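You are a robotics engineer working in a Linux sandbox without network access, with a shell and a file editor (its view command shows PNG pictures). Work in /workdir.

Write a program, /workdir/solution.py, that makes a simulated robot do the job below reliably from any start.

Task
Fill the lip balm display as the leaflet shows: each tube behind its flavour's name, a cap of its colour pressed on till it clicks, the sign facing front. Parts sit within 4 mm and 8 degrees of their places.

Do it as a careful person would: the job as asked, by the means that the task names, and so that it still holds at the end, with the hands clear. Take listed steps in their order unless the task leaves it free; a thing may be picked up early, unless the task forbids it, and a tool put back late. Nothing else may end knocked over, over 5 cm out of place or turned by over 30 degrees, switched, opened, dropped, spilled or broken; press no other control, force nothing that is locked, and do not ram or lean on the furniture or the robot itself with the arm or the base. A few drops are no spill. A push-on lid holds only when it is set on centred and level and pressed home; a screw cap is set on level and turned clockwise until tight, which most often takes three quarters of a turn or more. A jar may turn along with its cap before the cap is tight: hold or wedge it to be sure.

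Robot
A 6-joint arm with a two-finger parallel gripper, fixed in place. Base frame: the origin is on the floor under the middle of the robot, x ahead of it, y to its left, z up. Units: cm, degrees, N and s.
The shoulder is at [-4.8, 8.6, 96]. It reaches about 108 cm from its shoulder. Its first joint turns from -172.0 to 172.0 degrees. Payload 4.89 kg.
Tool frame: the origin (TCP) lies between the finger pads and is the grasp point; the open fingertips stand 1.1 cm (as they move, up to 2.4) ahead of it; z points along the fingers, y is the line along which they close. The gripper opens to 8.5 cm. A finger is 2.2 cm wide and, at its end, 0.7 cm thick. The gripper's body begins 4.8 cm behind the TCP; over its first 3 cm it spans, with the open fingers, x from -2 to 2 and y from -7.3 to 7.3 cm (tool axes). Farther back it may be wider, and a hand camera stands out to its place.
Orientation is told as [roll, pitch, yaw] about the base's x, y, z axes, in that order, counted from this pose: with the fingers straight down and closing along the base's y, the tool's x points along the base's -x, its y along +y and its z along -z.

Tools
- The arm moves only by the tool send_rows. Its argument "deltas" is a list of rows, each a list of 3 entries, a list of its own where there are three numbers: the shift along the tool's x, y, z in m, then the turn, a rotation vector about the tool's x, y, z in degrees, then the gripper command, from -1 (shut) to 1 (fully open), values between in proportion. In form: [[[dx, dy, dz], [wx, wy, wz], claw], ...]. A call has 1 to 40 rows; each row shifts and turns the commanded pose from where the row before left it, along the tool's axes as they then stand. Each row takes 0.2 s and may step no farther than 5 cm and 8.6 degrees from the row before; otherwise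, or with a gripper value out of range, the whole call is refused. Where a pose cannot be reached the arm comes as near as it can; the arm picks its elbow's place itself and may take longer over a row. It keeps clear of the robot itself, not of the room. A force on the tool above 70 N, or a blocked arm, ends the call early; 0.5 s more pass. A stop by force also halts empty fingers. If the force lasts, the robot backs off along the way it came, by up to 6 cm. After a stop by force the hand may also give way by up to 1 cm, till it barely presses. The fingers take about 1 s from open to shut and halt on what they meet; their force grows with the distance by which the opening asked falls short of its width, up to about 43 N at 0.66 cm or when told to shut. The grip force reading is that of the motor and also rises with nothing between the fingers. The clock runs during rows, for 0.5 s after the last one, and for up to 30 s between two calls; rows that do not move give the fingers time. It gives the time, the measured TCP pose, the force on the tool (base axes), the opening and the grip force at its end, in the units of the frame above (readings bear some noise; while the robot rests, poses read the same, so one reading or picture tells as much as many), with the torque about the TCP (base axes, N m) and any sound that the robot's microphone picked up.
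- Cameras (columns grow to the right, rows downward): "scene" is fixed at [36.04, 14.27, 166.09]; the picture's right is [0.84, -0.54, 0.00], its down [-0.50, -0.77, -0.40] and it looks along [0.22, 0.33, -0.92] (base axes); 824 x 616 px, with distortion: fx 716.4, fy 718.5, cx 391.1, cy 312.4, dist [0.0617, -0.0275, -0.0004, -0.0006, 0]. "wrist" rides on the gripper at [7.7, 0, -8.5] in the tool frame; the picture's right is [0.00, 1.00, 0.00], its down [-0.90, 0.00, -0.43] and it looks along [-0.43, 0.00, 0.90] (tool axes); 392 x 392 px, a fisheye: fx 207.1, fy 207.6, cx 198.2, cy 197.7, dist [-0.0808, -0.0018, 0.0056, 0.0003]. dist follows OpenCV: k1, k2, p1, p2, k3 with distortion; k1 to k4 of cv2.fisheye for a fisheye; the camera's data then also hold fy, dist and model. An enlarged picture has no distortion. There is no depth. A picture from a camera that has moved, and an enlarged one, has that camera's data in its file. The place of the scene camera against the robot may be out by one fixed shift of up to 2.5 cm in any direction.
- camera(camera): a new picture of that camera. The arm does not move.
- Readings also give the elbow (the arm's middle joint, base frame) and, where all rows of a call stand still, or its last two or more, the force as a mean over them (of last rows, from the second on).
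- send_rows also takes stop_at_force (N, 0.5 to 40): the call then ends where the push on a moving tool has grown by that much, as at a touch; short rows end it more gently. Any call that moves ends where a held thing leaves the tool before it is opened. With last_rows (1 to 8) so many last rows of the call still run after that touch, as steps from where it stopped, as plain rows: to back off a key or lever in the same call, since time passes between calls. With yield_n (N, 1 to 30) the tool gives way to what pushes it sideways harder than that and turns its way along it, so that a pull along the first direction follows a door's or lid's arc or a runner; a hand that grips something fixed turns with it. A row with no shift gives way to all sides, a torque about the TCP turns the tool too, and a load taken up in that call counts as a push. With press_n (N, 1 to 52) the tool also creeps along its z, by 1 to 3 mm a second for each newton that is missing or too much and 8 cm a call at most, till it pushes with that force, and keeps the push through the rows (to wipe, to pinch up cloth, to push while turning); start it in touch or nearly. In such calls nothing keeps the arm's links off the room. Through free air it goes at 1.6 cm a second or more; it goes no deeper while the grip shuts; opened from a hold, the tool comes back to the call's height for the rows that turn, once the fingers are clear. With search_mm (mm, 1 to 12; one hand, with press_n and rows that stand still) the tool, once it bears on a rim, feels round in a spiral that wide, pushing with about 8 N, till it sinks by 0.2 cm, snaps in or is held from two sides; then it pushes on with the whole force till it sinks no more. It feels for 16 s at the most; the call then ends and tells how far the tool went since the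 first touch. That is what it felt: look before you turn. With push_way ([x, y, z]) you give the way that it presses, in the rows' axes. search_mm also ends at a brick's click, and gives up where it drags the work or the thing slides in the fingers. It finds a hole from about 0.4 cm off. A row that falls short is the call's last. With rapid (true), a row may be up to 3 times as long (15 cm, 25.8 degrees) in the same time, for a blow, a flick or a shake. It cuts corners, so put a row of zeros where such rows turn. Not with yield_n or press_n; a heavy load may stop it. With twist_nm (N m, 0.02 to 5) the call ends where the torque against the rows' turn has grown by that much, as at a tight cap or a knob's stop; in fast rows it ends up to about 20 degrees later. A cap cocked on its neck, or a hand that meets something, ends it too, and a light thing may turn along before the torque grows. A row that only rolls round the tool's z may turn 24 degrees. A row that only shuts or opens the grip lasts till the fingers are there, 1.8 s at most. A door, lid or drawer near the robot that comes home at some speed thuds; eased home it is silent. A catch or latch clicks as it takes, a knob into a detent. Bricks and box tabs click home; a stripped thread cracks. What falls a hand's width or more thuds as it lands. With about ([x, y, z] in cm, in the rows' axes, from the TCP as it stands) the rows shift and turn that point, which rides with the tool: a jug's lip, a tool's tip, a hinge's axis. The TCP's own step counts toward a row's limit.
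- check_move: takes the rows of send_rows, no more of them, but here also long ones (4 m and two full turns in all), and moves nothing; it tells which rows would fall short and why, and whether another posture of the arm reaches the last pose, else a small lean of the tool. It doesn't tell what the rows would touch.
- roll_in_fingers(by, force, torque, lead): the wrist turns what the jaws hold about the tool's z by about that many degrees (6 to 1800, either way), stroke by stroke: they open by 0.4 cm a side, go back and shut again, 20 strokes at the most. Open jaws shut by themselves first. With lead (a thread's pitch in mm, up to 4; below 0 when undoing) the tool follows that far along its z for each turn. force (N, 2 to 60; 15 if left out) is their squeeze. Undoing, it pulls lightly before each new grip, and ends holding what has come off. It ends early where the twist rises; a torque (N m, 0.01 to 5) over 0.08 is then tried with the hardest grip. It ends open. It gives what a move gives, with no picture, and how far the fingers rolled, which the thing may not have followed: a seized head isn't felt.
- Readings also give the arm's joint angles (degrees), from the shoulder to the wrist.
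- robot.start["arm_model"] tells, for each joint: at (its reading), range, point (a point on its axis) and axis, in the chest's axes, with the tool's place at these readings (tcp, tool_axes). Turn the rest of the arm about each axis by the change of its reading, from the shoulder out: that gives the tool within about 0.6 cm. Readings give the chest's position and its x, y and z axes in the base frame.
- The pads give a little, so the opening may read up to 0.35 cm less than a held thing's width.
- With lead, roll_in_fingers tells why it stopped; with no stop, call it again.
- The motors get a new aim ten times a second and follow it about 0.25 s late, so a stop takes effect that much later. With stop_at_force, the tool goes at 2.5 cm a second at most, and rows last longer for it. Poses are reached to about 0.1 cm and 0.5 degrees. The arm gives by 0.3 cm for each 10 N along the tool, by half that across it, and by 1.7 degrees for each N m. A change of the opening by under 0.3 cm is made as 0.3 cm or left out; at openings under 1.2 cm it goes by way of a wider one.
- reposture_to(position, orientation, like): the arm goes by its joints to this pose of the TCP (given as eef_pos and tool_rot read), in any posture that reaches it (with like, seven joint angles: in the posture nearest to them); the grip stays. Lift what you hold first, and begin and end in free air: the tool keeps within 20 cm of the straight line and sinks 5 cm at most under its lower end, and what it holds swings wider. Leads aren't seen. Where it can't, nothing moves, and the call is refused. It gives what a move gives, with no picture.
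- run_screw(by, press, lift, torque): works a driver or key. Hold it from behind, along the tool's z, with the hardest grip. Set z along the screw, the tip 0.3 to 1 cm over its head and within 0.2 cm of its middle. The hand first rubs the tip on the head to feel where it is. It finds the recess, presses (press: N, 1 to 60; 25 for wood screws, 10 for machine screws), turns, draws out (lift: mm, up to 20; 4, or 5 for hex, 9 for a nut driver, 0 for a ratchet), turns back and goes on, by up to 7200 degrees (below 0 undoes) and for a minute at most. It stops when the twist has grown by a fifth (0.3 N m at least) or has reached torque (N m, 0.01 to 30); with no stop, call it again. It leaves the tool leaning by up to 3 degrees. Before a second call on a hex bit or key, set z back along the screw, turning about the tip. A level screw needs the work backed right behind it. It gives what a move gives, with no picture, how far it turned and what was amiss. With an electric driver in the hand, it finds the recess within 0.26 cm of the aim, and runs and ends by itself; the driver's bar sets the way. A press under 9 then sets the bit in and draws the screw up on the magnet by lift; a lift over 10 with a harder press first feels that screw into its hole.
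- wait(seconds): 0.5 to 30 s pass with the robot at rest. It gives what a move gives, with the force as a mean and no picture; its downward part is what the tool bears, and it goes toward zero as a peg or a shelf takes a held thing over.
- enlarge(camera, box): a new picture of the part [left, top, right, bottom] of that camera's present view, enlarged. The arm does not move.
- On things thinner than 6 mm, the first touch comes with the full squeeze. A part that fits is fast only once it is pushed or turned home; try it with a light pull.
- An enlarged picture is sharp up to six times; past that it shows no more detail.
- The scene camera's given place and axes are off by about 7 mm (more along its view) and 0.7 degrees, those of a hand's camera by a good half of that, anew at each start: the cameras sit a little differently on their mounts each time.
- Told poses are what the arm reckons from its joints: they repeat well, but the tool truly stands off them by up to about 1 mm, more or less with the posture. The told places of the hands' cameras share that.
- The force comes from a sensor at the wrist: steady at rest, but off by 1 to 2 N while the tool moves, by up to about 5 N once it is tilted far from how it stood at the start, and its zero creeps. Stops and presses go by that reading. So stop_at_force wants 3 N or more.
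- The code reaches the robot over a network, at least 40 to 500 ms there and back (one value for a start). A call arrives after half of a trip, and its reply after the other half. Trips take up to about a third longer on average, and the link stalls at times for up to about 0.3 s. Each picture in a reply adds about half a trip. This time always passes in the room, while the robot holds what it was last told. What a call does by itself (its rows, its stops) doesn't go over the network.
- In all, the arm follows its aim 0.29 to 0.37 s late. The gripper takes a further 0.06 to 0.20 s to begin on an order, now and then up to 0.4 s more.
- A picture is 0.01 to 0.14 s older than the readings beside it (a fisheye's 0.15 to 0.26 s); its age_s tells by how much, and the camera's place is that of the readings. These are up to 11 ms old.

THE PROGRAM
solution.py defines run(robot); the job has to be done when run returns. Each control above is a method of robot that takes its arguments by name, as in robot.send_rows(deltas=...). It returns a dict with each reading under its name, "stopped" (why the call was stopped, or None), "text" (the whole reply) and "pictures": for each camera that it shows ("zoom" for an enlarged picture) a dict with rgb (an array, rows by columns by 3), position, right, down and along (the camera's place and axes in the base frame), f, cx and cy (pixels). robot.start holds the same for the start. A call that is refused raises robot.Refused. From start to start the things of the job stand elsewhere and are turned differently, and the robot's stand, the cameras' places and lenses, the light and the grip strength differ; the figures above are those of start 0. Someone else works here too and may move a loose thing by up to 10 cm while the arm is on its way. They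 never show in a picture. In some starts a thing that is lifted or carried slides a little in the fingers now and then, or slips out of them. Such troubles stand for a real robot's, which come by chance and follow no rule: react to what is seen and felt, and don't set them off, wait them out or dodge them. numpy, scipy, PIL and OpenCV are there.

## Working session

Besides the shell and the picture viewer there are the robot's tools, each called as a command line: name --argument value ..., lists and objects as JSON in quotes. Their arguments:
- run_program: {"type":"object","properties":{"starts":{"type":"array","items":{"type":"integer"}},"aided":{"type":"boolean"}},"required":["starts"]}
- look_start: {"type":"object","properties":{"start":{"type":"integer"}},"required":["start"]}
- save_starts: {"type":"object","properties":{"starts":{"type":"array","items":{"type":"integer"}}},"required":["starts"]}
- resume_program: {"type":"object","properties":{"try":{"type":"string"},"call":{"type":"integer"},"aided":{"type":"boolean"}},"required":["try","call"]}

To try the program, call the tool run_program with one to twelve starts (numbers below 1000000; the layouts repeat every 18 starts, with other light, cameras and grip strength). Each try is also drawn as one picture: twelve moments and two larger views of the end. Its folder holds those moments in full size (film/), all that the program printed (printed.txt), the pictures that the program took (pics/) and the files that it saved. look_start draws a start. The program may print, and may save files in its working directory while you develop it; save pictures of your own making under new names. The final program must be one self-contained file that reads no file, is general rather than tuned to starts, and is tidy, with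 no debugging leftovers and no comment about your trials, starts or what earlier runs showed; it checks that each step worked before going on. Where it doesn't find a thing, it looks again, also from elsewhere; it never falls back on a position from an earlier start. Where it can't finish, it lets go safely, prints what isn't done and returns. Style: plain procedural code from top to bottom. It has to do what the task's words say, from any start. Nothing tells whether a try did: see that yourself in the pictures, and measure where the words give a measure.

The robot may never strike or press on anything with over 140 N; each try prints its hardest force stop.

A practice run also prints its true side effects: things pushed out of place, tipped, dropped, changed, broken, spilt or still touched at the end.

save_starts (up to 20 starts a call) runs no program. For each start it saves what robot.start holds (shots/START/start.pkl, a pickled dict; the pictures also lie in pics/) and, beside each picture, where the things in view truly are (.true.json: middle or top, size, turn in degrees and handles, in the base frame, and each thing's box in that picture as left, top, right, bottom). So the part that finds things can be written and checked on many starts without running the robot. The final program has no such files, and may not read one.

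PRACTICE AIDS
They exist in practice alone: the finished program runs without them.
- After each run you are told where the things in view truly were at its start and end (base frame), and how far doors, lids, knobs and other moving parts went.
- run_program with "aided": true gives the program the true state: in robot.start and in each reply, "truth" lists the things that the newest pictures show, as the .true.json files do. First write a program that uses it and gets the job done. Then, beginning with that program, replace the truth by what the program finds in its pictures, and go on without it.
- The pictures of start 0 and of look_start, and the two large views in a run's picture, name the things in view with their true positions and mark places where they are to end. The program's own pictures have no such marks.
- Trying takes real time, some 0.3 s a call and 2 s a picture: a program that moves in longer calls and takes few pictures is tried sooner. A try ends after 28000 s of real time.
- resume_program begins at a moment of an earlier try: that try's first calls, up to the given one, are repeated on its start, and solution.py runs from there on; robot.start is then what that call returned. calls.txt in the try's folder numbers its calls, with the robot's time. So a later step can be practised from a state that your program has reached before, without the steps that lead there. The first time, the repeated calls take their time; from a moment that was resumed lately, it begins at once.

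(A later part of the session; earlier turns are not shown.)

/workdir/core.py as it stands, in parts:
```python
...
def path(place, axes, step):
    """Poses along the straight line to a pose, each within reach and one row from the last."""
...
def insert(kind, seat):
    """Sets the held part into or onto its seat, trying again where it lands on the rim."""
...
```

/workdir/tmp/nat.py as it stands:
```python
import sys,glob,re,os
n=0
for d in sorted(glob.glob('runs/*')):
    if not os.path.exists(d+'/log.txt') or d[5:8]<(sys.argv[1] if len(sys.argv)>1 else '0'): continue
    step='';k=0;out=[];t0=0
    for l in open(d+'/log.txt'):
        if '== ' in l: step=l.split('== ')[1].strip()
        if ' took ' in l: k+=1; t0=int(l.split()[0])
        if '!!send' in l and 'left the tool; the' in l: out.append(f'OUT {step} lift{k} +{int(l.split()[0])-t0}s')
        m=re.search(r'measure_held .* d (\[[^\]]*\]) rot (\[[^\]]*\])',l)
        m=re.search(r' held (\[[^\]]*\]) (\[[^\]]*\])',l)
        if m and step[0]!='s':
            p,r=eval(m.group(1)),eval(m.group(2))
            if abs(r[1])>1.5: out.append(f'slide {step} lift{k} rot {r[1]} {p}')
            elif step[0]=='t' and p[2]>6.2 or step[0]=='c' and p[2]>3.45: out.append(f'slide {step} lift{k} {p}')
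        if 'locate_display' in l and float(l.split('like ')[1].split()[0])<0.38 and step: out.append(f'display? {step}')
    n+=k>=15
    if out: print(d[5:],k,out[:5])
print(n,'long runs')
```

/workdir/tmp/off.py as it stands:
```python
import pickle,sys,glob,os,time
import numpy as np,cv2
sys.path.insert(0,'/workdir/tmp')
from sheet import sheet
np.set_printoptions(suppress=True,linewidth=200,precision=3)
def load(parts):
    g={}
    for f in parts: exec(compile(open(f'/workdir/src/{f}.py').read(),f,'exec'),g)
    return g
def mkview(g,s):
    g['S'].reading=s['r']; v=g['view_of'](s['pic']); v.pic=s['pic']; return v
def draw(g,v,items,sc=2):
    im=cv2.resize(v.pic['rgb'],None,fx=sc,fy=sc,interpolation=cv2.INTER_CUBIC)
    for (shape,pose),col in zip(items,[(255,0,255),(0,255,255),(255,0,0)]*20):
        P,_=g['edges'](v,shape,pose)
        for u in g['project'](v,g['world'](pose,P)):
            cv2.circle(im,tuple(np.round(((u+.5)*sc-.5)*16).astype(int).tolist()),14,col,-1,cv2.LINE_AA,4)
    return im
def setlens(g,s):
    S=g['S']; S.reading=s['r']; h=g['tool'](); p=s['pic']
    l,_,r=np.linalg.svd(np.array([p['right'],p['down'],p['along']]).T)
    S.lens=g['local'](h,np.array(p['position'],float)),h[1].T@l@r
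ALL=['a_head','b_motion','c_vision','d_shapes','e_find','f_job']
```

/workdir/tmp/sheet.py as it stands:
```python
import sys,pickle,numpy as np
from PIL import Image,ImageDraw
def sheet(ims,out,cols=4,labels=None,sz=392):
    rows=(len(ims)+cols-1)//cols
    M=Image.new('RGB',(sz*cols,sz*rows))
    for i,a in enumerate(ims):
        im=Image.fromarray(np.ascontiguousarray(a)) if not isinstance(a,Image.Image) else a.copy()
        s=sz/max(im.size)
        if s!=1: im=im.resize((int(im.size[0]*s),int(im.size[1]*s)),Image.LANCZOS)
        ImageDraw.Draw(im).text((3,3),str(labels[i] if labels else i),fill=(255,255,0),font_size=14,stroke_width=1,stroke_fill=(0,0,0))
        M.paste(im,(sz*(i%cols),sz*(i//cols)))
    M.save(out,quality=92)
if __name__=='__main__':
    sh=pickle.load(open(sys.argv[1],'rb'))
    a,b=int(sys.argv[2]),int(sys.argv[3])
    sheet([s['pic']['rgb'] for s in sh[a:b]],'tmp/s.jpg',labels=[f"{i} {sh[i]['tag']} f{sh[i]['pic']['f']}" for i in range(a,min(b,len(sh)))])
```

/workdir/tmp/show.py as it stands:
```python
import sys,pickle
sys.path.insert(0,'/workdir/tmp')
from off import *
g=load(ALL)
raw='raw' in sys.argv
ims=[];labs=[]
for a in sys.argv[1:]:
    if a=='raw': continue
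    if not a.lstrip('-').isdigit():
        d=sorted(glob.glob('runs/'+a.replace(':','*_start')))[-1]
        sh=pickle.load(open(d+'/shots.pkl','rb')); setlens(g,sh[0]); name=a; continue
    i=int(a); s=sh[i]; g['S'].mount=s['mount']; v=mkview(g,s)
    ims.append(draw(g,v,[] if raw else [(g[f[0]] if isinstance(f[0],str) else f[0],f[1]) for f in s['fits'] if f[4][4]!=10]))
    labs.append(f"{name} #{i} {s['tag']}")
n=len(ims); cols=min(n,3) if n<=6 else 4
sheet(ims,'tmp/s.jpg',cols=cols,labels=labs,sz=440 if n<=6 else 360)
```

run_program --starts '[312,313,314,315,316,317,323,341,356,374,391,410]'

```text
start 312: the program ran to its end; ended at 1084 s after 593 calls; force stops 0; side effects: none; picture: runs/022_start312/film.png
truly, at the start (base frame, cm): lip balm display middle [64.3, 40.9, 78.2], turned -110.0 degrees; mint lip balm middle [59.3, 60.4, 77.6], turned -93.0 degrees; mint lip balm middle [54.5, 56.0, 77.6], turned -43.0 degrees; mint lip balm middle [64.1, 64.7, 77.6], turned 7.0 degrees; rose lip balm middle [54.9, 65.2, 77.6], turned -93.0 degrees; rose lip balm middle [59.1, 55.8, 77.6], turned -43.0 degrees; rose lip balm middle [63.9, 60.1, 77.6], turned 7.0 degrees; honey lip balm middle [54.7, 60.6, 77.6], turned -93.0 degrees; honey lip balm middle [59.5, 65.0, 77.6], turned -43.0 degrees; honey lip balm middle [63.7, 55.6, 77.6], turned 7.0 degrees; display sign middle [66.1, 19.1, 78.0], turned -86.0 degrees; green cap middle [45.7, 16.6, 75.3], turned -102.0 degrees; green cap middle [51.4, 23.8, 75.3], turned -102.0 degrees; green cap middle [54.6, 19.0, 75.3], turned -102.0 degrees; pink cap middle [46.5, 20.6, 75.3], turned -102.0 degrees; pink cap middle [55.5, 23.0, 75.3], turned -102.0 degrees
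truly, at the end (base frame, cm): lip balm display middle [64.3, 40.9, 78.2], turned -110.0 degrees; mint lip balm middle [64.6, 46.1, 79.7], turned -150.0 degrees; mint lip balm middle [68.7, 44.7, 80.9], turned -103.0 degrees; mint lip balm middle [60.5, 47.7, 78.5], turned -56.0 degrees; rose lip balm middle [62.9, 41.5, 79.7], turned -156.0 degrees; rose lip balm middle [67.1, 40.0, 80.9], turned -101.0 degrees; rose lip balm middle [58.7, 42.9, 78.5], turned -54.0 degrees; honey lip balm middle [65.3, 35.3, 80.9], turned -152.0 degrees; honey lip balm middle [57.1, 38.2, 78.5], turned -102.0 degrees; honey lip balm middle [61.2, 36.8, 79.7], turned -53.0 degrees; display sign middle [70.5, 38.7, 84.4], turned -110.0 degrees; green cap middle [68.7, 44.7, 83.6], turned -163.0 degrees; green cap middle [64.6, 46.1, 82.4], turned -97.0 degrees; green cap middle [60.5, 47.7, 81.2], turned -121.0 degrees; pink cap middle [67.1, 40.0, 83.6], turned -143.0 degrees; pink cap middle [58.7, 42.9, 81.2], turned -86.0 degrees
real 562 cpu 53

start 313: the program ran to its end; ended at 1104 s after 617 calls; force stops 0; side effects: none; picture: runs/022_start313/film.png
truly, at the start (base frame, cm): lip balm display middle [66.2, 39.9, 78.2], turned -77.0 degrees; mint lip balm middle [54.4, 60.0, 77.6], turned -69.0 degrees; mint lip balm middle [51.8, 54.1, 77.6], turned -19.0 degrees; mint lip balm middle [57.1, 65.9, 77.6], turned 31.0 degrees; rose lip balm middle [48.5, 62.7, 77.6], turned -69.0 degrees; rose lip balm middle [56.1, 55.7, 77.6], turned -19.0 degrees; rose lip balm middle [58.8, 61.6, 77.6], turned 31.0 degrees; honey lip balm middle [50.1, 58.4, 77.6], turned -69.0 degrees; honey lip balm middle [52.8, 64.3, 77.6], turned -19.0 degrees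; honey lip balm middle [60.4, 57.3, 77.6], turned 31.0 degrees; display sign middle [70.0, 17.1, 78.0], turned -115.0 degrees; green cap middle [49.0, 16.2, 75.3], turned -97.0 degrees; green cap middle [54.1, 23.9, 75.3], turned -97.0 degrees; green cap middle [57.7, 19.3, 75.3], turned -97.0 degrees; pink cap middle [49.5, 20.3, 75.3], turned -97.0 degrees; pink cap middle [58.2, 23.4, 75.3], turned -97.0 degrees
truly, at the end (base frame, cm): lip balm display middle [66.2, 39.9, 78.2], turned -77.0 degrees; mint lip balm middle [63.7, 44.5, 79.7], turned -85.0 degrees; mint lip balm middle [68.0, 45.4, 80.9], turned -34.0 degrees; mint lip balm middle [59.4, 43.5, 78.5], turned -13.0 degrees; rose lip balm middle [64.8, 39.6, 79.7], turned -99.0 degrees; rose lip balm middle [69.1, 40.6, 80.9], turned -34.0 degrees; rose lip balm middle [60.5, 38.6, 78.5], turned 0.0 degrees; honey lip balm middle [70.2, 35.7, 80.9], turned -84.0 degrees; honey lip balm middle [61.6, 33.7, 78.5], turned -50.0 degrees; honey lip balm middle [65.9, 34.7, 79.7], turned 16.0 degrees; display sign middle [72.7, 41.3, 84.4], turned -78.0 degrees; green cap middle [68.0, 45.4, 83.6], turned -37.0 degrees; green cap middle [63.7, 44.5, 82.4], turned -22.0 degrees; green cap middle [59.4, 43.5, 81.2], turned -112.0 degrees; pink cap middle [69.1, 40.6, 83.6], turned -38.0 degrees; pink cap middle [60.5, 38.6, 81.2], turned -82.0 degrees
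real 573 cpu 56

start 314: the program ran to its end; ended at 1104 s after 590 calls; force stops 0; side effects: none; picture: runs/022_start314/film.png
truly, at the start (base frame, cm): lip balm display middle [71.9, 39.3, 78.2], turned -102.0 degrees; mint lip balm middle [64.7, 59.3, 77.6], turned -78.0 degrees; mint lip balm middle [61.2, 53.9, 77.6], turned -28.0 degrees; mint lip balm middle [68.2, 64.8, 77.6], turned 22.0 degrees; rose lip balm middle [59.2, 62.8, 77.6], turned -78.0 degrees; rose lip balm middle [65.7, 54.8, 77.6], turned -28.0 degrees; rose lip balm middle [69.2, 60.3, 77.6], turned 22.0 degrees; honey lip balm middle [60.2, 58.3, 77.6], turned -78.0 degrees; honey lip balm middle [63.7, 63.8, 77.6], turned -28.0 degrees; honey lip balm middle [70.2, 55.8, 77.6], turned 22.0 degrees; display sign middle [84.9, 16.9, 78.0], turned -118.0 degrees; green cap middle [64.5, 14.5, 75.3], turned -80.0 degrees; green cap middle [67.1, 23.4, 75.3], turned -80.0 degrees; green cap middle [71.9, 20.1, 75.3], turned -80.0 degrees; pink cap middle [63.7, 18.6, 75.3], turned -80.0 degrees; pink cap middle [71.1, 24.1, 75.3], turned -80.0 degrees
truly, at the end (base frame, cm): lip balm display middle [71.9, 39.3, 78.2], turned -102.0 degrees; mint lip balm middle [71.6, 44.5, 79.7], turned -128.0 degrees; mint lip balm middle [75.9, 43.6, 80.9], turned -57.0 degrees; mint lip balm middle [67.3, 45.4, 78.5], turned 18.0 degrees; rose lip balm middle [70.5, 39.6, 79.7], turned -138.0 degrees; rose lip balm middle [74.8, 38.7, 80.9], turned -57.0 degrees; rose lip balm middle [66.2, 40.6, 78.5], turned -25.0 degrees; honey lip balm middle [73.8, 33.8, 80.9], turned -108.0 degrees; honey lip balm middle [65.2, 35.7, 78.5], turned -73.0 degrees; honey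 lip balm middle [69.5, 34.8, 79.7], turned -8.0 degrees; display sign middle [78.4, 37.9, 84.4], turned -102.0 degrees; green cap middle [75.9, 43.6, 83.6], turned -139.0 degrees; green cap middle [71.6, 44.5, 82.4], turned -109.0 degrees; green cap middle [67.3, 45.4, 81.2], turned -4.0 degrees; pink cap middle [74.8, 38.7, 83.6], turned -139.0 degrees; pink cap middle [66.2, 40.6, 81.2], turned -64.0 degrees
real 576 cpu 60

start 315: the program ran to its end; ended at 1081 s after 602 calls; force stops 0; side effects: none; picture: runs/022_start315/film.png
truly, at the start (base frame, cm): lip balm display middle [65.8, 46.5, 78.2], turned -80.0 degrees; mint lip balm middle [48.9, 65.6, 77.6], turned -91.0 degrees; mint lip balm middle [44.2, 61.1, 77.6], turned -41.0 degrees; mint lip balm middle [53.6, 70.1, 77.6], turned 9.0 degrees; rose lip balm middle [44.4, 70.3, 77.6], turned -91.0 degrees; rose lip balm middle [48.8, 61.0, 77.6], turned -41.0 degrees; rose lip balm middle [53.5, 65.5, 77.6], turned 9.0 degrees; honey lip balm middle [44.3, 65.7, 77.6], turned -91.0 degrees; honey lip balm middle [49.0, 70.2, 77.6], turned -41.0 degrees; honey lip balm middle [53.4, 60.9, 77.6], turned 9.0 degrees; display sign middle [70.7, 21.2, 78.0], turned -87.0 degrees; green cap middle [44.5, 22.8, 75.3], turned -104.0 degrees; green cap middle [50.5, 29.8, 75.3], turned -104.0 degrees; green cap middle [53.5, 24.8, 75.3], turned -104.0 degrees; pink cap middle [45.5, 26.8, 75.3], turned -104.0 degrees; pink cap middle [54.5, 28.8, 75.3], turned -104.0 degrees
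truly, at the end (base frame, cm): lip balm display middle [65.8, 46.5, 78.2], turned -80.0 degrees; mint lip balm middle [63.4, 51.2, 79.7], turned -124.0 degrees; mint lip balm middle [67.8, 52.0, 80.9], turned -70.0 degrees; mint lip balm middle [59.1, 50.4, 78.5], turned -18.0 degrees; rose lip balm middle [64.4, 46.3, 79.7], turned -121.0 degrees; rose lip balm middle [68.6, 47.0, 80.9], turned -69.0 degrees; rose lip balm middle [59.9, 45.5, 78.5], turned -20.0 degrees; honey lip balm middle [69.5, 42.0, 80.9], turned -120.0 degrees; honey lip balm middle [60.9, 40.6, 78.5], turned -83.0 degrees; honey lip balm middle [65.2, 41.3, 79.7], turned -17.0 degrees; display sign middle [72.3, 47.7, 84.4], turned -80.0 degrees; green cap middle [67.8, 52.0, 83.6], turned -111.0 degrees; green cap middle [59.1, 50.4, 81.2], turned -82.0 degrees; green cap middle [63.4, 51.2, 82.4], turned -127.0 degrees; pink cap middle [68.6, 47.0, 83.6], turned -110.0 degrees; pink cap middle [59.9, 45.5, 81.2], turned -88.0 degrees
real 574 cpu 53

start 316: the program ran to its end; ended at 1202 s after 582 calls; force stops 0; side effects: none; picture: runs/022_start316/film.png
truly, at the start (base frame, cm): lip balm display middle [64.8, 48.5, 78.2], turned -81.0 degrees; mint lip balm middle [49.4, 68.8, 77.6], turned -91.0 degrees; mint lip balm middle [44.7, 64.3, 77.6], turned -41.0 degrees; mint lip balm middle [54.0, 73.4, 77.6], turned 9.0 degrees; rose lip balm middle [44.8, 73.5, 77.6], turned -91.0 degrees; rose lip balm middle [49.3, 64.2, 77.6], turned -41.0 degrees; rose lip balm middle [54.0, 68.8, 77.6], turned 9.0 degrees; honey lip balm middle [44.8, 68.9, 77.6], turned -91.0 degrees; honey lip balm middle [49.4, 73.4, 77.6], turned -41.0 degrees; honey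 lip balm middle [53.9, 64.2, 77.6], turned 9.0 degrees; display sign middle [70.2, 26.8, 78.0], turned -107.0 degrees; green cap middle [48.0, 23.3, 75.3], turned -94.0 degrees; green cap middle [52.8, 31.3, 75.3], turned -94.0 degrees; green cap middle [56.6, 26.8, 75.3], turned -94.0 degrees; pink cap middle [48.3, 27.4, 75.3], turned -94.0 degrees; pink cap middle [56.9, 30.9, 75.3], turned -94.0 degrees
truly, at the end (base frame, cm): lip balm display middle [64.8, 48.5, 78.2], turned -81.0 degrees; mint lip balm middle [62.5, 53.2, 79.7], turned -121.0 degrees; mint lip balm middle [66.9, 54.0, 80.9], turned -70.0 degrees; mint lip balm middle [58.2, 52.5, 78.5], turned -20.0 degrees; rose lip balm middle [63.4, 48.3, 79.7], turned -121.0 degrees; rose lip balm middle [67.7, 49.0, 80.9], turned -70.0 degrees; rose lip balm middle [59.0, 47.5, 78.5], turned -17.0 degrees; honey lip balm middle [68.6, 44.1, 80.9], turned -135.0 degrees; honey lip balm middle [59.8, 42.6, 78.5], turned -89.0 degrees; honey lip balm middle [64.2, 43.3, 79.7], turned -32.0 degrees; display sign middle [71.3, 49.6, 84.4], turned -81.0 degrees; green cap middle [66.9, 54.0, 83.6], turned -124.0 degrees; green cap middle [62.5, 53.2, 82.4], turned -94.0 degrees; green cap middle [58.2, 52.5, 81.2], turned -94.0 degrees; pink cap middle [67.7, 49.0, 83.6], turned -124.0 degrees; pink cap middle [59.0, 47.5, 81.2], turned -89.0 degrees
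real 597 cpu 52

start 317: the program ran to its end; ended at 1226 s after 607 calls; force stops 0; side effects: none; picture: runs/022_start317/film.png
truly, at the start (base frame, cm): lip balm display middle [65.1, 45.6, 78.2], turned -92.0 degrees; mint lip balm middle [55.9, 64.9, 77.6], turned -81.0 degrees; mint lip balm middle [52.1, 59.6, 77.6], turned -31.0 degrees; mint lip balm middle [59.8, 70.1, 77.6], turned 19.0 degrees; rose lip balm middle [50.7, 68.7, 77.6], turned -81.0 degrees; rose lip balm middle [56.6, 60.3, 77.6], turned -31.0 degrees; rose lip balm middle [60.5, 65.5, 77.6], turned 19.0 degrees; honey lip balm middle [51.4, 64.2, 77.6], turned -81.0 degrees; honey lip balm middle [55.2, 69.4, 77.6], turned -31.0 degrees; honey lip balm middle [61.2, 61.0, 77.6], turned 19.0 degrees; display sign middle [67.0, 26.0, 78.0], turned -73.0 degrees; green cap middle [46.6, 23.6, 75.3], turned -106.0 degrees; green cap middle [52.9, 30.4, 75.3], turned -106.0 degrees; green cap middle [55.7, 25.3, 75.3], turned -106.0 degrees; pink cap middle [47.8, 27.6, 75.3], turned -106.0 degrees; pink cap middle [56.9, 29.3, 75.3], turned -106.0 degrees
truly, at the end (base frame, cm): lip balm display middle [65.1, 45.6, 78.2], turned -92.0 degrees; mint lip balm middle [63.8, 50.7, 79.7], turned -139.0 degrees; mint lip balm middle [68.2, 50.6, 80.9], turned -91.0 degrees; mint lip balm middle [59.3, 50.9, 78.5], turned -42.0 degrees; rose lip balm middle [63.5, 45.7, 79.7], turned -125.0 degrees; rose lip balm middle [68.0, 45.6, 80.9], turned -90.0 degrees; rose lip balm middle [59.2, 45.9, 78.5], turned -11.0 degrees; honey lip balm middle [67.8, 40.5, 80.9], turned -139.0 degrees; honey lip balm middle [59.0, 40.9, 78.5], turned -75.0 degrees;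 honey lip balm middle [63.4, 40.7, 79.7], turned -44.0 degrees; display sign middle [71.6, 45.3, 84.4], turned -92.0 degrees; green cap middle [68.2, 50.6, 83.6], turned -135.0 degrees; green cap middle [63.8, 50.7, 82.4], turned -84.0 degrees; green cap middle [59.3, 50.9, 81.2], turned -92.0 degrees; pink cap middle [68.0, 45.6, 83.6], turned -128.0 degrees; pink cap middle [59.2, 45.9, 81.2], turned -85.0 degrees
Trying again: the honey cap is no longer where it was.
real 593 cpu 52

start 323: the program ran to its end; ended at 1097 s after 598 calls; force stops 0; side effects: none; picture: runs/022_start323/film.png
truly, at the start (base frame, cm): lip balm display middle [69.6, 31.1, 78.2], turned -98.0 degrees; mint lip balm middle [76.0, 50.2, 77.6], turned -82.0 degrees; mint lip balm middle [72.1, 45.0, 77.6], turned -32.0 degrees; mint lip balm middle [79.9, 55.4, 77.6], turned 18.0 degrees; rose lip balm middle [70.8, 54.1, 77.6], turned -82.0 degrees; rose lip balm middle [76.7, 45.6, 77.6], turned -32.0 degrees; rose lip balm middle [80.6, 50.9, 77.6], turned 18.0 degrees; honey lip balm middle [71.5, 49.5, 77.6], turned -82.0 degrees; honey lip balm middle [75.3, 54.7, 77.6], turned -32.0 degrees; honey lip balm middle [81.2, 46.3, 77.6], turned 18.0 degrees; display sign middle [73.4, 9.2, 78.0], turned -84.0 degrees; green cap middle [56.6, 4.5, 75.3], turned -86.0 degrees; green cap middle [60.2, 13.1, 75.3], turned -86.0 degrees; green cap middle [64.6, 9.2, 75.3], turned -86.0 degrees; pink cap middle [56.4, 8.7, 75.3], turned -86.0 degrees; pink cap middle [64.4, 13.3, 75.3], turned -86.0 degrees
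truly, at the end (base frame, cm): lip balm display middle [69.6, 31.1, 78.2], turned -98.0 degrees; mint lip balm middle [68.8, 36.3, 79.7], turned -145.0 degrees; mint lip balm middle [73.2, 35.7, 80.9], turned -62.0 degrees; mint lip balm middle [64.4, 36.9, 78.5], turned -45.0 degrees; rose lip balm middle [68.1, 31.3, 79.7], turned -130.0 degrees; rose lip balm middle [72.5, 30.7, 80.9], turned -92.0 degrees; rose lip balm middle [63.8, 31.9, 78.5], turned 0.0 degrees; honey lip balm middle [71.8, 25.8, 80.9], turned -95.0 degrees; honey lip balm middle [67.4, 26.3, 79.7], turned -58.0 degrees; honey lip balm middle [63.0, 26.9, 78.5], turned -8.0 degrees; display sign middle [76.1, 30.1, 84.4], turned -97.0 degrees; green cap middle [73.2, 35.7, 83.6], turned -65.0 degrees; green cap middle [68.8, 36.3, 82.4], turned -124.0 degrees; green cap middle [64.4, 36.9, 81.2], turned -35.0 degrees; pink cap middle [72.5, 30.7, 83.6], turned -65.0 degrees; pink cap middle [63.8, 31.9, 81.2], turned -83.0 degrees
real 573 cpu 50

start 341: the program ran to its end; ended at 1089 s after 580 calls; force stops 0; side effects: none; picture: runs/022_start341/film.png
truly, at the start (base frame, cm): lip balm display middle [69.6, 31.1, 78.2], turned -98.0 degrees; mint lip balm middle [76.0, 50.2, 77.6], turned -82.0 degrees; mint lip balm middle [72.2, 44.9, 77.6], turned -32.0 degrees; mint lip balm middle [79.9, 55.4, 77.6], turned 18.0 degrees; rose lip balm middle [70.8, 54.0, 77.6], turned -82.0 degrees; rose lip balm middle [76.7, 45.6, 77.6], turned -32.0 degrees; rose lip balm middle [80.6, 50.8, 77.6], turned 18.0 degrees; honey lip balm middle [71.5, 49.5, 77.6], turned -82.0 degrees; honey lip balm middle [75.4, 54.7, 77.6], turned -32.0 degrees; honey lip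 balm middle [81.3, 46.3, 77.6], turned 18.0 degrees; display sign middle [73.4, 9.2, 78.0], turned -84.0 degrees; green cap middle [56.6, 4.5, 75.3], turned -87.0 degrees; green cap middle [60.2, 13.0, 75.3], turned -87.0 degrees; green cap middle [64.6, 9.2, 75.3], turned -87.0 degrees; pink cap middle [56.4, 8.7, 75.3], turned -87.0 degrees; pink cap middle [64.4, 13.3, 75.3], turned -87.0 degrees
truly, at the end (base frame, cm): lip balm display middle [69.6, 31.1, 78.2], turned -98.0 degrees; mint lip balm middle [68.8, 36.2, 79.7], turned -116.0 degrees; mint lip balm middle [73.1, 35.6, 80.9], turned -61.0 degrees; mint lip balm middle [64.4, 36.9, 78.5], turned -28.0 degrees; rose lip balm middle [68.1, 31.3, 79.7], turned -130.0 degrees; rose lip balm middle [72.4, 30.7, 80.9], turned -54.0 degrees; rose lip balm middle [63.7, 31.9, 78.5], turned -11.0 degrees; honey lip balm middle [71.8, 25.8, 80.9], turned -95.0 degrees; honey lip balm middle [67.4, 26.3, 79.7], turned -68.0 degrees; honey lip balm middle [63.0, 27.0, 78.5], turned -7.0 degrees; display sign middle [76.1, 30.1, 84.4], turned -98.0 degrees; green cap middle [73.1, 35.6, 83.6], turned -60.0 degrees; green cap middle [68.8, 36.2, 82.4], turned -129.0 degrees; green cap middle [64.4, 36.9, 81.2], turned -34.0 degrees; pink cap middle [72.4, 30.7, 83.6], turned -66.0 degrees; pink cap middle [63.7, 31.9, 81.2], turned -88.0 degrees
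real 569 cpu 55

start 356: the program ran to its end; ended at 1046 s after 574 calls; force stops 0; side effects: none; picture: runs/022_start356/film.png
truly, at the start (base frame, cm): lip balm display middle [76.9, 34.7, 78.2], turned 78.0 degrees; mint lip balm middle [59.9, 54.9, 77.6], turned -111.0 degrees; mint lip balm middle [54.0, 52.2, 77.6], turned -61.0 degrees; mint lip balm middle [65.8, 57.6, 77.6], turned -11.0 degrees; rose lip balm middle [57.2, 60.8, 77.6], turned -111.0 degrees; rose lip balm middle [58.3, 50.6, 77.6], turned -61.0 degrees; rose lip balm middle [64.2, 53.3, 77.6], turned -11.0 degrees; honey lip balm middle [55.6, 56.5, 77.6], turned -111.0 degrees; honey lip balm middle [61.5, 59.2, 77.6], turned -61.0 degrees; honey lip balm middle [62.6, 49.0, 77.6], turned -11.0 degrees; display sign middle [80.1, 15.4, 78.0], turned -109.0 degrees; green cap middle [55.2, 9.9, 75.3], turned -85.0 degrees; green cap middle [58.6, 18.4, 75.3], turned -85.0 degrees; green cap middle [63.1, 14.7, 75.3], turned -85.0 degrees; pink cap middle [54.8, 14.0, 75.3], turned -85.0 degrees; pink cap middle [62.7, 18.8, 75.3], turned -85.0 degrees
truly, at the end (base frame, cm): lip balm display middle [76.9, 34.7, 78.2], turned 78.0 degrees; mint lip balm middle [77.4, 29.5, 79.7], turned -139.0 degrees; mint lip balm middle [73.1, 30.3, 80.9], turned 91.0 degrees; mint lip balm middle [81.7, 28.6, 78.5], turned -17.0 degrees; rose lip balm middle [82.7, 33.5, 78.5], turned -139.0 degrees; rose lip balm middle [74.1, 35.3, 80.9], turned 91.0 degrees; rose lip balm middle [78.4, 34.4, 79.7], turned -54.0 degrees; honey lip balm middle [79.4, 39.3, 79.7], turned -154.0 degrees; honey lip balm middle [83.7, 38.4, 78.5], turned -104.0 degrees; honey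 lip balm middle [75.1, 40.2, 80.9], turned 125.0 degrees; display sign middle [70.4, 36.0, 84.4], turned 79.0 degrees; green cap middle [73.1, 30.3, 83.6], turned -54.0 degrees; green cap middle [77.4, 29.5, 82.4], turned -114.0 degrees; green cap middle [81.7, 28.6, 81.2], turned -24.0 degrees; pink cap middle [74.1, 35.3, 83.6], turned -54.0 degrees; pink cap middle [82.7, 33.5, 81.2], turned -68.0 degrees
real 544 cpu 50

start 374: the program ran to its end; ended at 1086 s after 593 calls; force stops 0; side effects: none; picture: runs/022_start374/film.png
truly, at the start (base frame, cm): lip balm display middle [76.9, 34.7, 78.2], turned 78.0 degrees; mint lip balm middle [59.9, 54.9, 77.6], turned -111.0 degrees; mint lip balm middle [53.9, 52.2, 77.6], turned -61.0 degrees; mint lip balm middle [65.8, 57.6, 77.6], turned -11.0 degrees; rose lip balm middle [57.2, 60.8, 77.6], turned -111.0 degrees; rose lip balm middle [58.3, 50.6, 77.6], turned -61.0 degrees; rose lip balm middle [64.2, 53.3, 77.6], turned -11.0 degrees; honey lip balm middle [55.6, 56.5, 77.6], turned -111.0 degrees; honey lip balm middle [61.5, 59.2, 77.6], turned -61.0 degrees; honey lip balm middle [62.6, 49.0, 77.6], turned -11.0 degrees; display sign middle [80.1, 15.4, 78.0], turned -109.0 degrees; green cap middle [55.2, 9.9, 75.3], turned -85.0 degrees; green cap middle [58.6, 18.5, 75.3], turned -85.0 degrees; green cap middle [63.1, 14.7, 75.3], turned -85.0 degrees; pink cap middle [54.8, 14.0, 75.3], turned -85.0 degrees; pink cap middle [62.7, 18.8, 75.3], turned -85.0 degrees
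truly, at the end (base frame, cm): lip balm display middle [76.9, 34.7, 78.2], turned 78.0 degrees; mint lip balm middle [77.4, 29.5, 79.7], turned -141.0 degrees; mint lip balm middle [73.1, 30.4, 80.9], turned 75.0 degrees; mint lip balm middle [81.7, 28.7, 78.5], turned -40.0 degrees; rose lip balm middle [82.7, 33.5, 78.5], turned -141.0 degrees; rose lip balm middle [74.1, 35.3, 80.9], turned 90.0 degrees; rose lip balm middle [78.4, 34.4, 79.7], turned -56.0 degrees; honey lip balm middle [79.4, 39.3, 79.7], turned -155.0 degrees; honey lip balm middle [83.7, 38.4, 78.5], turned -106.0 degrees; honey lip balm middle [75.1, 40.2, 80.9], turned 124.0 degrees; display sign middle [70.4, 35.9, 84.4], turned 79.0 degrees; green cap middle [77.4, 29.5, 82.4], turned -67.0 degrees; green cap middle [73.1, 30.4, 83.6], turned -145.0 degrees; green cap middle [81.7, 28.7, 81.2], turned -40.0 degrees; pink cap middle [74.1, 35.3, 83.6], turned -56.0 degrees; pink cap middle [82.7, 33.5, 81.2], turned -70.0 degrees
Trying again: the mint cap is no longer where it was.
real 559 cpu 55

start 391: the program ran to its end; ended at 1094 s after 599 calls; force stops 0; side effects: none; picture: runs/022_start391/film.png
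truly, at the start (base frame, cm): lip balm display middle [73.2, 43.0, 78.2], turned -87.0 degrees; mint lip balm middle [54.1, 61.4, 77.6], turned -94.0 degrees; mint lip balm middle [49.2, 57.1, 77.6], turned -44.0 degrees; mint lip balm middle [59.1, 65.6, 77.6], turned 6.0 degrees; rose lip balm middle [49.9, 66.3, 77.6], turned -94.0 degrees; rose lip balm middle [53.8, 56.8, 77.6], turned -44.0 degrees; rose lip balm middle [58.7, 61.1, 77.6], turned 6.0 degrees; honey lip balm middle [49.6, 61.7, 77.6], turned -94.0 degrees; honey lip balm middle [54.5, 66.0, 77.6], turned -44.0 degrees; honey lip balm middle [58.4, 56.5, 77.6], turned 6.0 degrees; display sign middle [72.2, 23.3, 78.0], turned -64.0 degrees; green cap middle [50.7, 16.6, 75.3], turned -88.0 degrees; green cap middle [54.5, 25.0, 75.3], turned -88.0 degrees; green cap middle [58.8, 21.0, 75.3], turned -88.0 degrees; pink cap middle [50.5, 20.7, 75.3], turned -88.0 degrees; pink cap middle [58.6, 25.2, 75.3], turned -88.0 degrees
truly, at the end (base frame, cm): lip balm display middle [73.2, 43.0, 78.2], turned -87.0 degrees; mint lip balm middle [71.5, 48.0, 79.7], turned -140.0 degrees; mint lip balm middle [75.9, 48.2, 80.9], turned -90.0 degrees; mint lip balm middle [67.1, 47.7, 78.5], turned -40.0 degrees; rose lip balm middle [71.7, 42.9, 79.7], turned -140.0 degrees; rose lip balm middle [76.1, 43.2, 80.9], turned -90.0 degrees; rose lip balm middle [67.3, 42.7, 78.5], turned -26.0 degrees; honey lip balm middle [76.4, 38.2, 80.9], turned -140.0 degrees; honey lip balm middle [67.6, 37.8, 78.5], turned -91.0 degrees; honey lip balm middle [72.0, 38.0, 79.7], turned -41.0 degrees; display sign middle [79.8, 43.4, 84.4], turned -87.0 degrees; green cap middle [75.9, 48.2, 83.6], turned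 -134.0 degrees; green cap middle [67.1, 47.7, 81.2], turned -78.0 degrees; green cap middle [71.5, 48.0, 82.4], turned -105.0 degrees; pink cap middle [76.1, 43.2, 83.6], turned -134.0 degrees; pink cap middle [67.3, 42.7, 81.2], turned -93.0 degrees
Trying again: the mint cap is no longer where it was.
real 559 cpu 52

start 410: the program ran to its end; ended at 1177 s after 595 calls; force stops 0; side effects: none; picture: runs/022_start410/film.png
truly, at the start (base frame, cm): lip balm display middle [76.9, 34.7, 78.2], turned 78.0 degrees; mint lip balm middle [59.9, 54.9, 77.6], turned -111.0 degrees; mint lip balm middle [54.0, 52.2, 77.6], turned -61.0 degrees; mint lip balm middle [65.8, 57.6, 77.6], turned -11.0 degrees; rose lip balm middle [57.2, 60.8, 77.6], turned -111.0 degrees; rose lip balm middle [58.3, 50.6, 77.6], turned -61.0 degrees; rose lip balm middle [64.2, 53.3, 77.6], turned -11.0 degrees; honey lip balm middle [55.6, 56.5, 77.6], turned -111.0 degrees; honey lip balm middle [61.5, 59.2, 77.6], turned -61.0 degrees; honey lip balm middle [62.6, 49.0, 77.6], turned -11.0 degrees; display sign middle [80.1, 15.4, 78.0], turned -109.0 degrees; green cap middle [55.2, 9.9, 75.3], turned -85.0 degrees; green cap middle [58.6, 18.4, 75.3], turned -85.0 degrees; green cap middle [63.1, 14.7, 75.3], turned -85.0 degrees; pink cap middle [54.8, 14.0, 75.3], turned -85.0 degrees; pink cap middle [62.7, 18.8, 75.3], turned -85.0 degrees
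truly, at the end (base frame, cm): lip balm display middle [76.9, 34.7, 78.2], turned 78.0 degrees; mint lip balm middle [77.4, 29.5, 79.7], turned 175.0 degrees; mint lip balm middle [73.1, 30.4, 80.9], turned 50.0 degrees; mint lip balm middle [81.7, 28.6, 78.5], turned -40.0 degrees; rose lip balm middle [82.7, 33.5, 78.5], turned -154.0 degrees; rose lip balm middle [74.1, 35.3, 80.9], turned 90.0 degrees; rose lip balm middle [78.4, 34.3, 79.7], turned -55.0 degrees; honey lip balm middle [79.4, 39.3, 79.7], turned -155.0 degrees; honey lip balm middle [83.7, 38.4, 78.5], turned -108.0 degrees; honey lip balm middle [75.1, 40.2, 80.9], turned 124.0 degrees; display sign middle [70.4, 35.9, 84.4], turned 78.0 degrees; green cap middle [73.1, 30.4, 83.6], turned -55.0 degrees; green cap middle [77.4, 29.5, 82.4], turned -115.0 degrees; green cap middle [81.7, 28.6, 81.2], turned -25.0 degrees; pink cap middle [74.1, 35.3, 83.6], turned -55.0 degrees; pink cap middle [82.7, 33.5, 81.2], turned -46.0 degrees
real 604 cpu 58
```

```bash
cd /workdir && python3 tmp/stats.py 022; python3 tmp/nat.py 022; cat > tmp/ends.py <<'E'
import sys,pickle
sys.path.insert(0,'/workdir/tmp')
from off import *
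ims=[];labs=[]
for d in sorted(glob.glob(f'runs/{sys.argv[1]}*')):
    sh=pickle.load(open(d+'/shots.pkl','rb')); ims.append(sh[-1]['pic']['rgb']); labs.append(d[5:])
sheet(ims,'tmp/s.jpg',cols=4,labels=labs,sz=340)
E
python3 tmp/ends.py 022
```

```text
locate_display ?             n 255 med 0.65 low 0.38(314#93) 0.41(410#115) 0.41(410#120) dmax [0.24, 0.2, 0.48]
calibrate DISPLAY            n  60 med 0.82 low 0.65(410#6) 0.66(356#6) 0.69(374#6) dmax [1.19, 1.0, 0.47]
centre_on_fingers ?          n  12 med 0.81 low 0.64(313#8) 0.77(356#8) 0.77(410#8) dmax [0.0, 0.06, 0.0]
find_sign SIGN_IN_REST       n  13 med 0.66 low 0.00(313#10) 0.56(314#10) 0.60(410#10) dmax [1.14, 0.53, 0.4]
pick_sign SIGN               n  24 med 0.82 low 0.53(410#12) 0.59(313#13) 0.60(323#12) dmax [0.17, 0.17, 0.22]
measure_entry ?              n  12 med 0.72 low 0.67(315#14) 0.68(410#14) 0.69(323#14) dmax [0.05, 0.05, 0.06]
measure_held SIGN_HELD       n  12 med 0.54 low 0.35(410#14) 0.46(313#15) 0.48(341#14) dmax [0.12, 0.04, 0.08]
stands_at SIGN               n  12 med 0.80 low 0.72(314#16) 0.75(410#16) 0.78(315#16) dmax [0.11, 0.27, 0.1]
pick_round TUBE_HEAD         n 108 med 0.70 low 0.53(410#62) 0.58(410#30) 0.58(410#67) dmax [0.13, 0.18, 0.15]
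measure_entry HOLE           n 108 med 0.76 low 0.64(323#37) 0.65(410#106) 0.66(315#106) dmax [0.09, 0.18, 0.02]
measure_held TUBE            n 108 med 0.63 low 0.48(410#37) 0.52(341#96) 0.53(410#32) dmax [0.13, 0.05, 0.06]
stands_at TUBE_HEAD          n 108 med 0.78 low 0.61(410#38) 0.63(410#33) 0.63(410#70) dmax [0.11, 0.16, 0.25]
pick_round CAP               n 111 med 0.70 low 0.00(391#79) 0.01(374#49) 0.04(317#57) dmax [0.77, 0.78, 0.56]
measure_entry TUBE_HEAD      n 109 med 0.74 low 0.51(410#54) 0.52(410#49) 0.55(410#84) dmax [0.16, 0.38, 0.1]
measure_held CAP             n 109 med 0.61 low 0.40(315#86) 0.40(315#116) 0.43(314#122) dmax [0.1, 0.03, 0.06]
stands_at CAP                n 109 med 0.60 low 0.39(410#85) 0.46(410#80) 0.46(410#92) dmax [0.18, 0.23, 0.24]
317 ch3 420  Trying again: the honey cap is no longer where it was.; 323 cm-2 try2; 374 cm3 304  Trying again: the mint cap is no longer where it was.; 391 cm-2 596  Trying again: the mint cap is no longer where it was.; 410 sd7 push9
12 long runs
```

View /workdir/tmp/s.jpg

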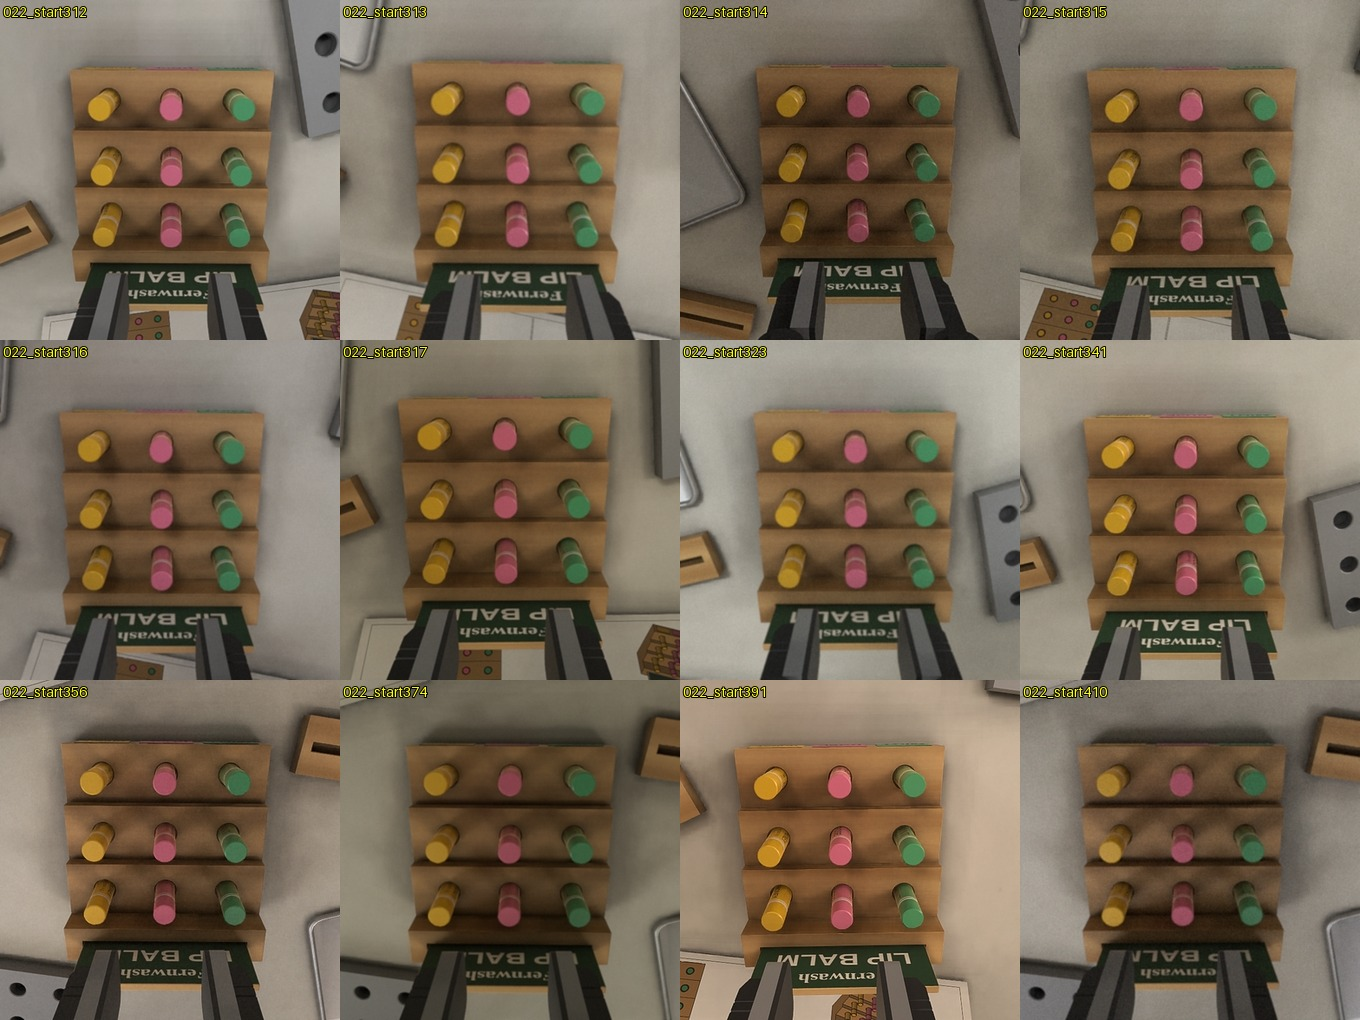

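```bash
cd /workdir && python3 tmp/show.py 022:314 93 022:410 115 12 14 85 022:313 13; grep -h "locate_display" runs/0[12]*/log.txt | awk '{print $6}' | sort | uniq -c | head -24 | tr -s ' \n' ' '; echo; for d in runs/02[12]*; do grep -m1 "locate_display" $d/log.txt | awk '{printf "%s ", $6}'; done; echo;  grep -h "pick_sign" runs/0[12]*/log.txt | awk '{print $6}' | sort | uniq -c | head -14 | tr -s ' \n' ' '; echo; grep -h "find_sign" runs/0[12]*/log.txt | awk '{print $6}' | sort | uniq -c | head -24 | tr -s ' \n' ' '; echo; grep -h "stands_at" runs/0[12]*/log.txt | awk '{print $4,$6}' | sort -k2 | uniq -c | head -60 | awk '{printf "%s:%s ", substr($2,1,1),$3}'; grep -n "#93" -A8 runs/022_start314/log.txt | cut -c1-170
```

```text
 1 0.15 1 0.16 1 0.38 1 0.4 4 0.41 4 0.42 2 0.43 3 0.44 7 0.45 10 0.46 13 0.47 15 0.48 24 0.49 25 0.5 35 0.51 16 0.52 31 0.53 31 0.54 52 0.55 52 0.56 73 0.57 74 0.58 64 0.59 45 0.6 
0.79 0.85 0.81 0.9 0.79 0.81 0.87 0.77 0.76 0.83 0.82 0.8 0.83 0.81 0.84 0.79 0.82 0.82 0.81 0.83 0.82 0.85 0.82 0.8 
 1 0.03 1 0.31 1 0.32 3 0.33 2 0.35 1 0.39 1 0.53 1 0.56 1 0.58 1 0.59 2 0.6 4 0.61 3 0.62 2 0.64 
 3 0.0 2 0.01 1 0.05 1 0.15 2 0.2 2 0.21 1 0.27 2 0.29 2 0.3 3 0.31 2 0.32 7 0.33 2 0.34 1 0.35 2 0.36 2 0.37 1 0.38 2 0.45 1 0.46 1 0.47 1 0.48 1 0.49 1 0.5 5 0.51 
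T:0.05 T:0.06 T:0.07 T:0.08 T:0.09 T:0.1 T:0.11 T:0.12 T:0.13 T:0.15 S:0.18 T:0.22 T:0.24 S:0.25 S:0.32 T:0.33 T:0.34 T:0.36 C:0.38 C:0.39 T:0.39 C:0.4 T:0.4 C:0.41 C:0.42 C:0.43 T:0.43 C:0.44 T:0.44 C:0.45 C:0.46 T:0.46 C:0.47 C:0.48 C:0.49 C:0.5 C:0.51 C:0.52 C:0.53 T:0.53 C:0.54 C:0.55 T:0.55 C:0.56 C:0.57 T:0.57 C:0.58 T:0.58 C:0.59 C:0.6 T:0.6 C:0.61 T:0.61 C:0.62 C:0.63 T:0.63 C:0.64 T:0.64 C:0.65 T:0.65 243:798   #93 locate_display ? like 0.38 at [71.9, 39.27, 73.93] d [-0.02, -0.06, -0.02] rot [0.0, 0.0, 0.1]
244-801   #95 locate_display ? like 0.64 at [72.0, 39.21, 73.8] d [-0.07, 0.1, -0.1] rot [0.0, 0.0, -1.0]
245-805   #96 locate_display ? like 0.42 at [71.9, 39.26, 73.9] d [-0.03, -0.1, 0.1] rot [0.0, 0.0, -0.1]
246-811   #97 measure_entry HOLE like 0.76 at [67.25, 45.38, 77.28] d [0.0, 0.05, -0.02] rot [0.0, 0.0, 0.0]
247-811   #97 measure_held TUBE like 0.61 at [67.21, 45.4, 80.78] d [0.0, -0.02, 0.05] rot [-0.0, -0.1, -0.0]
248-811   held [-0.0, -0.02, 5.51] [0.3, -0.2, -0.1] []
249-811   entry ([67.25, 45.38, 77.28], [0.0, 0.05, 1.98]) 
250-817   settle [0.01, 0.0, 0.04] [0.08, -0.12, 0.22] stretch 65.99
251-823   sink 2.7 4 True z 80.82 foot [67.26, 45.34, 75.31] F [-0.9, 0.4, 0.8] open 1.51 
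```

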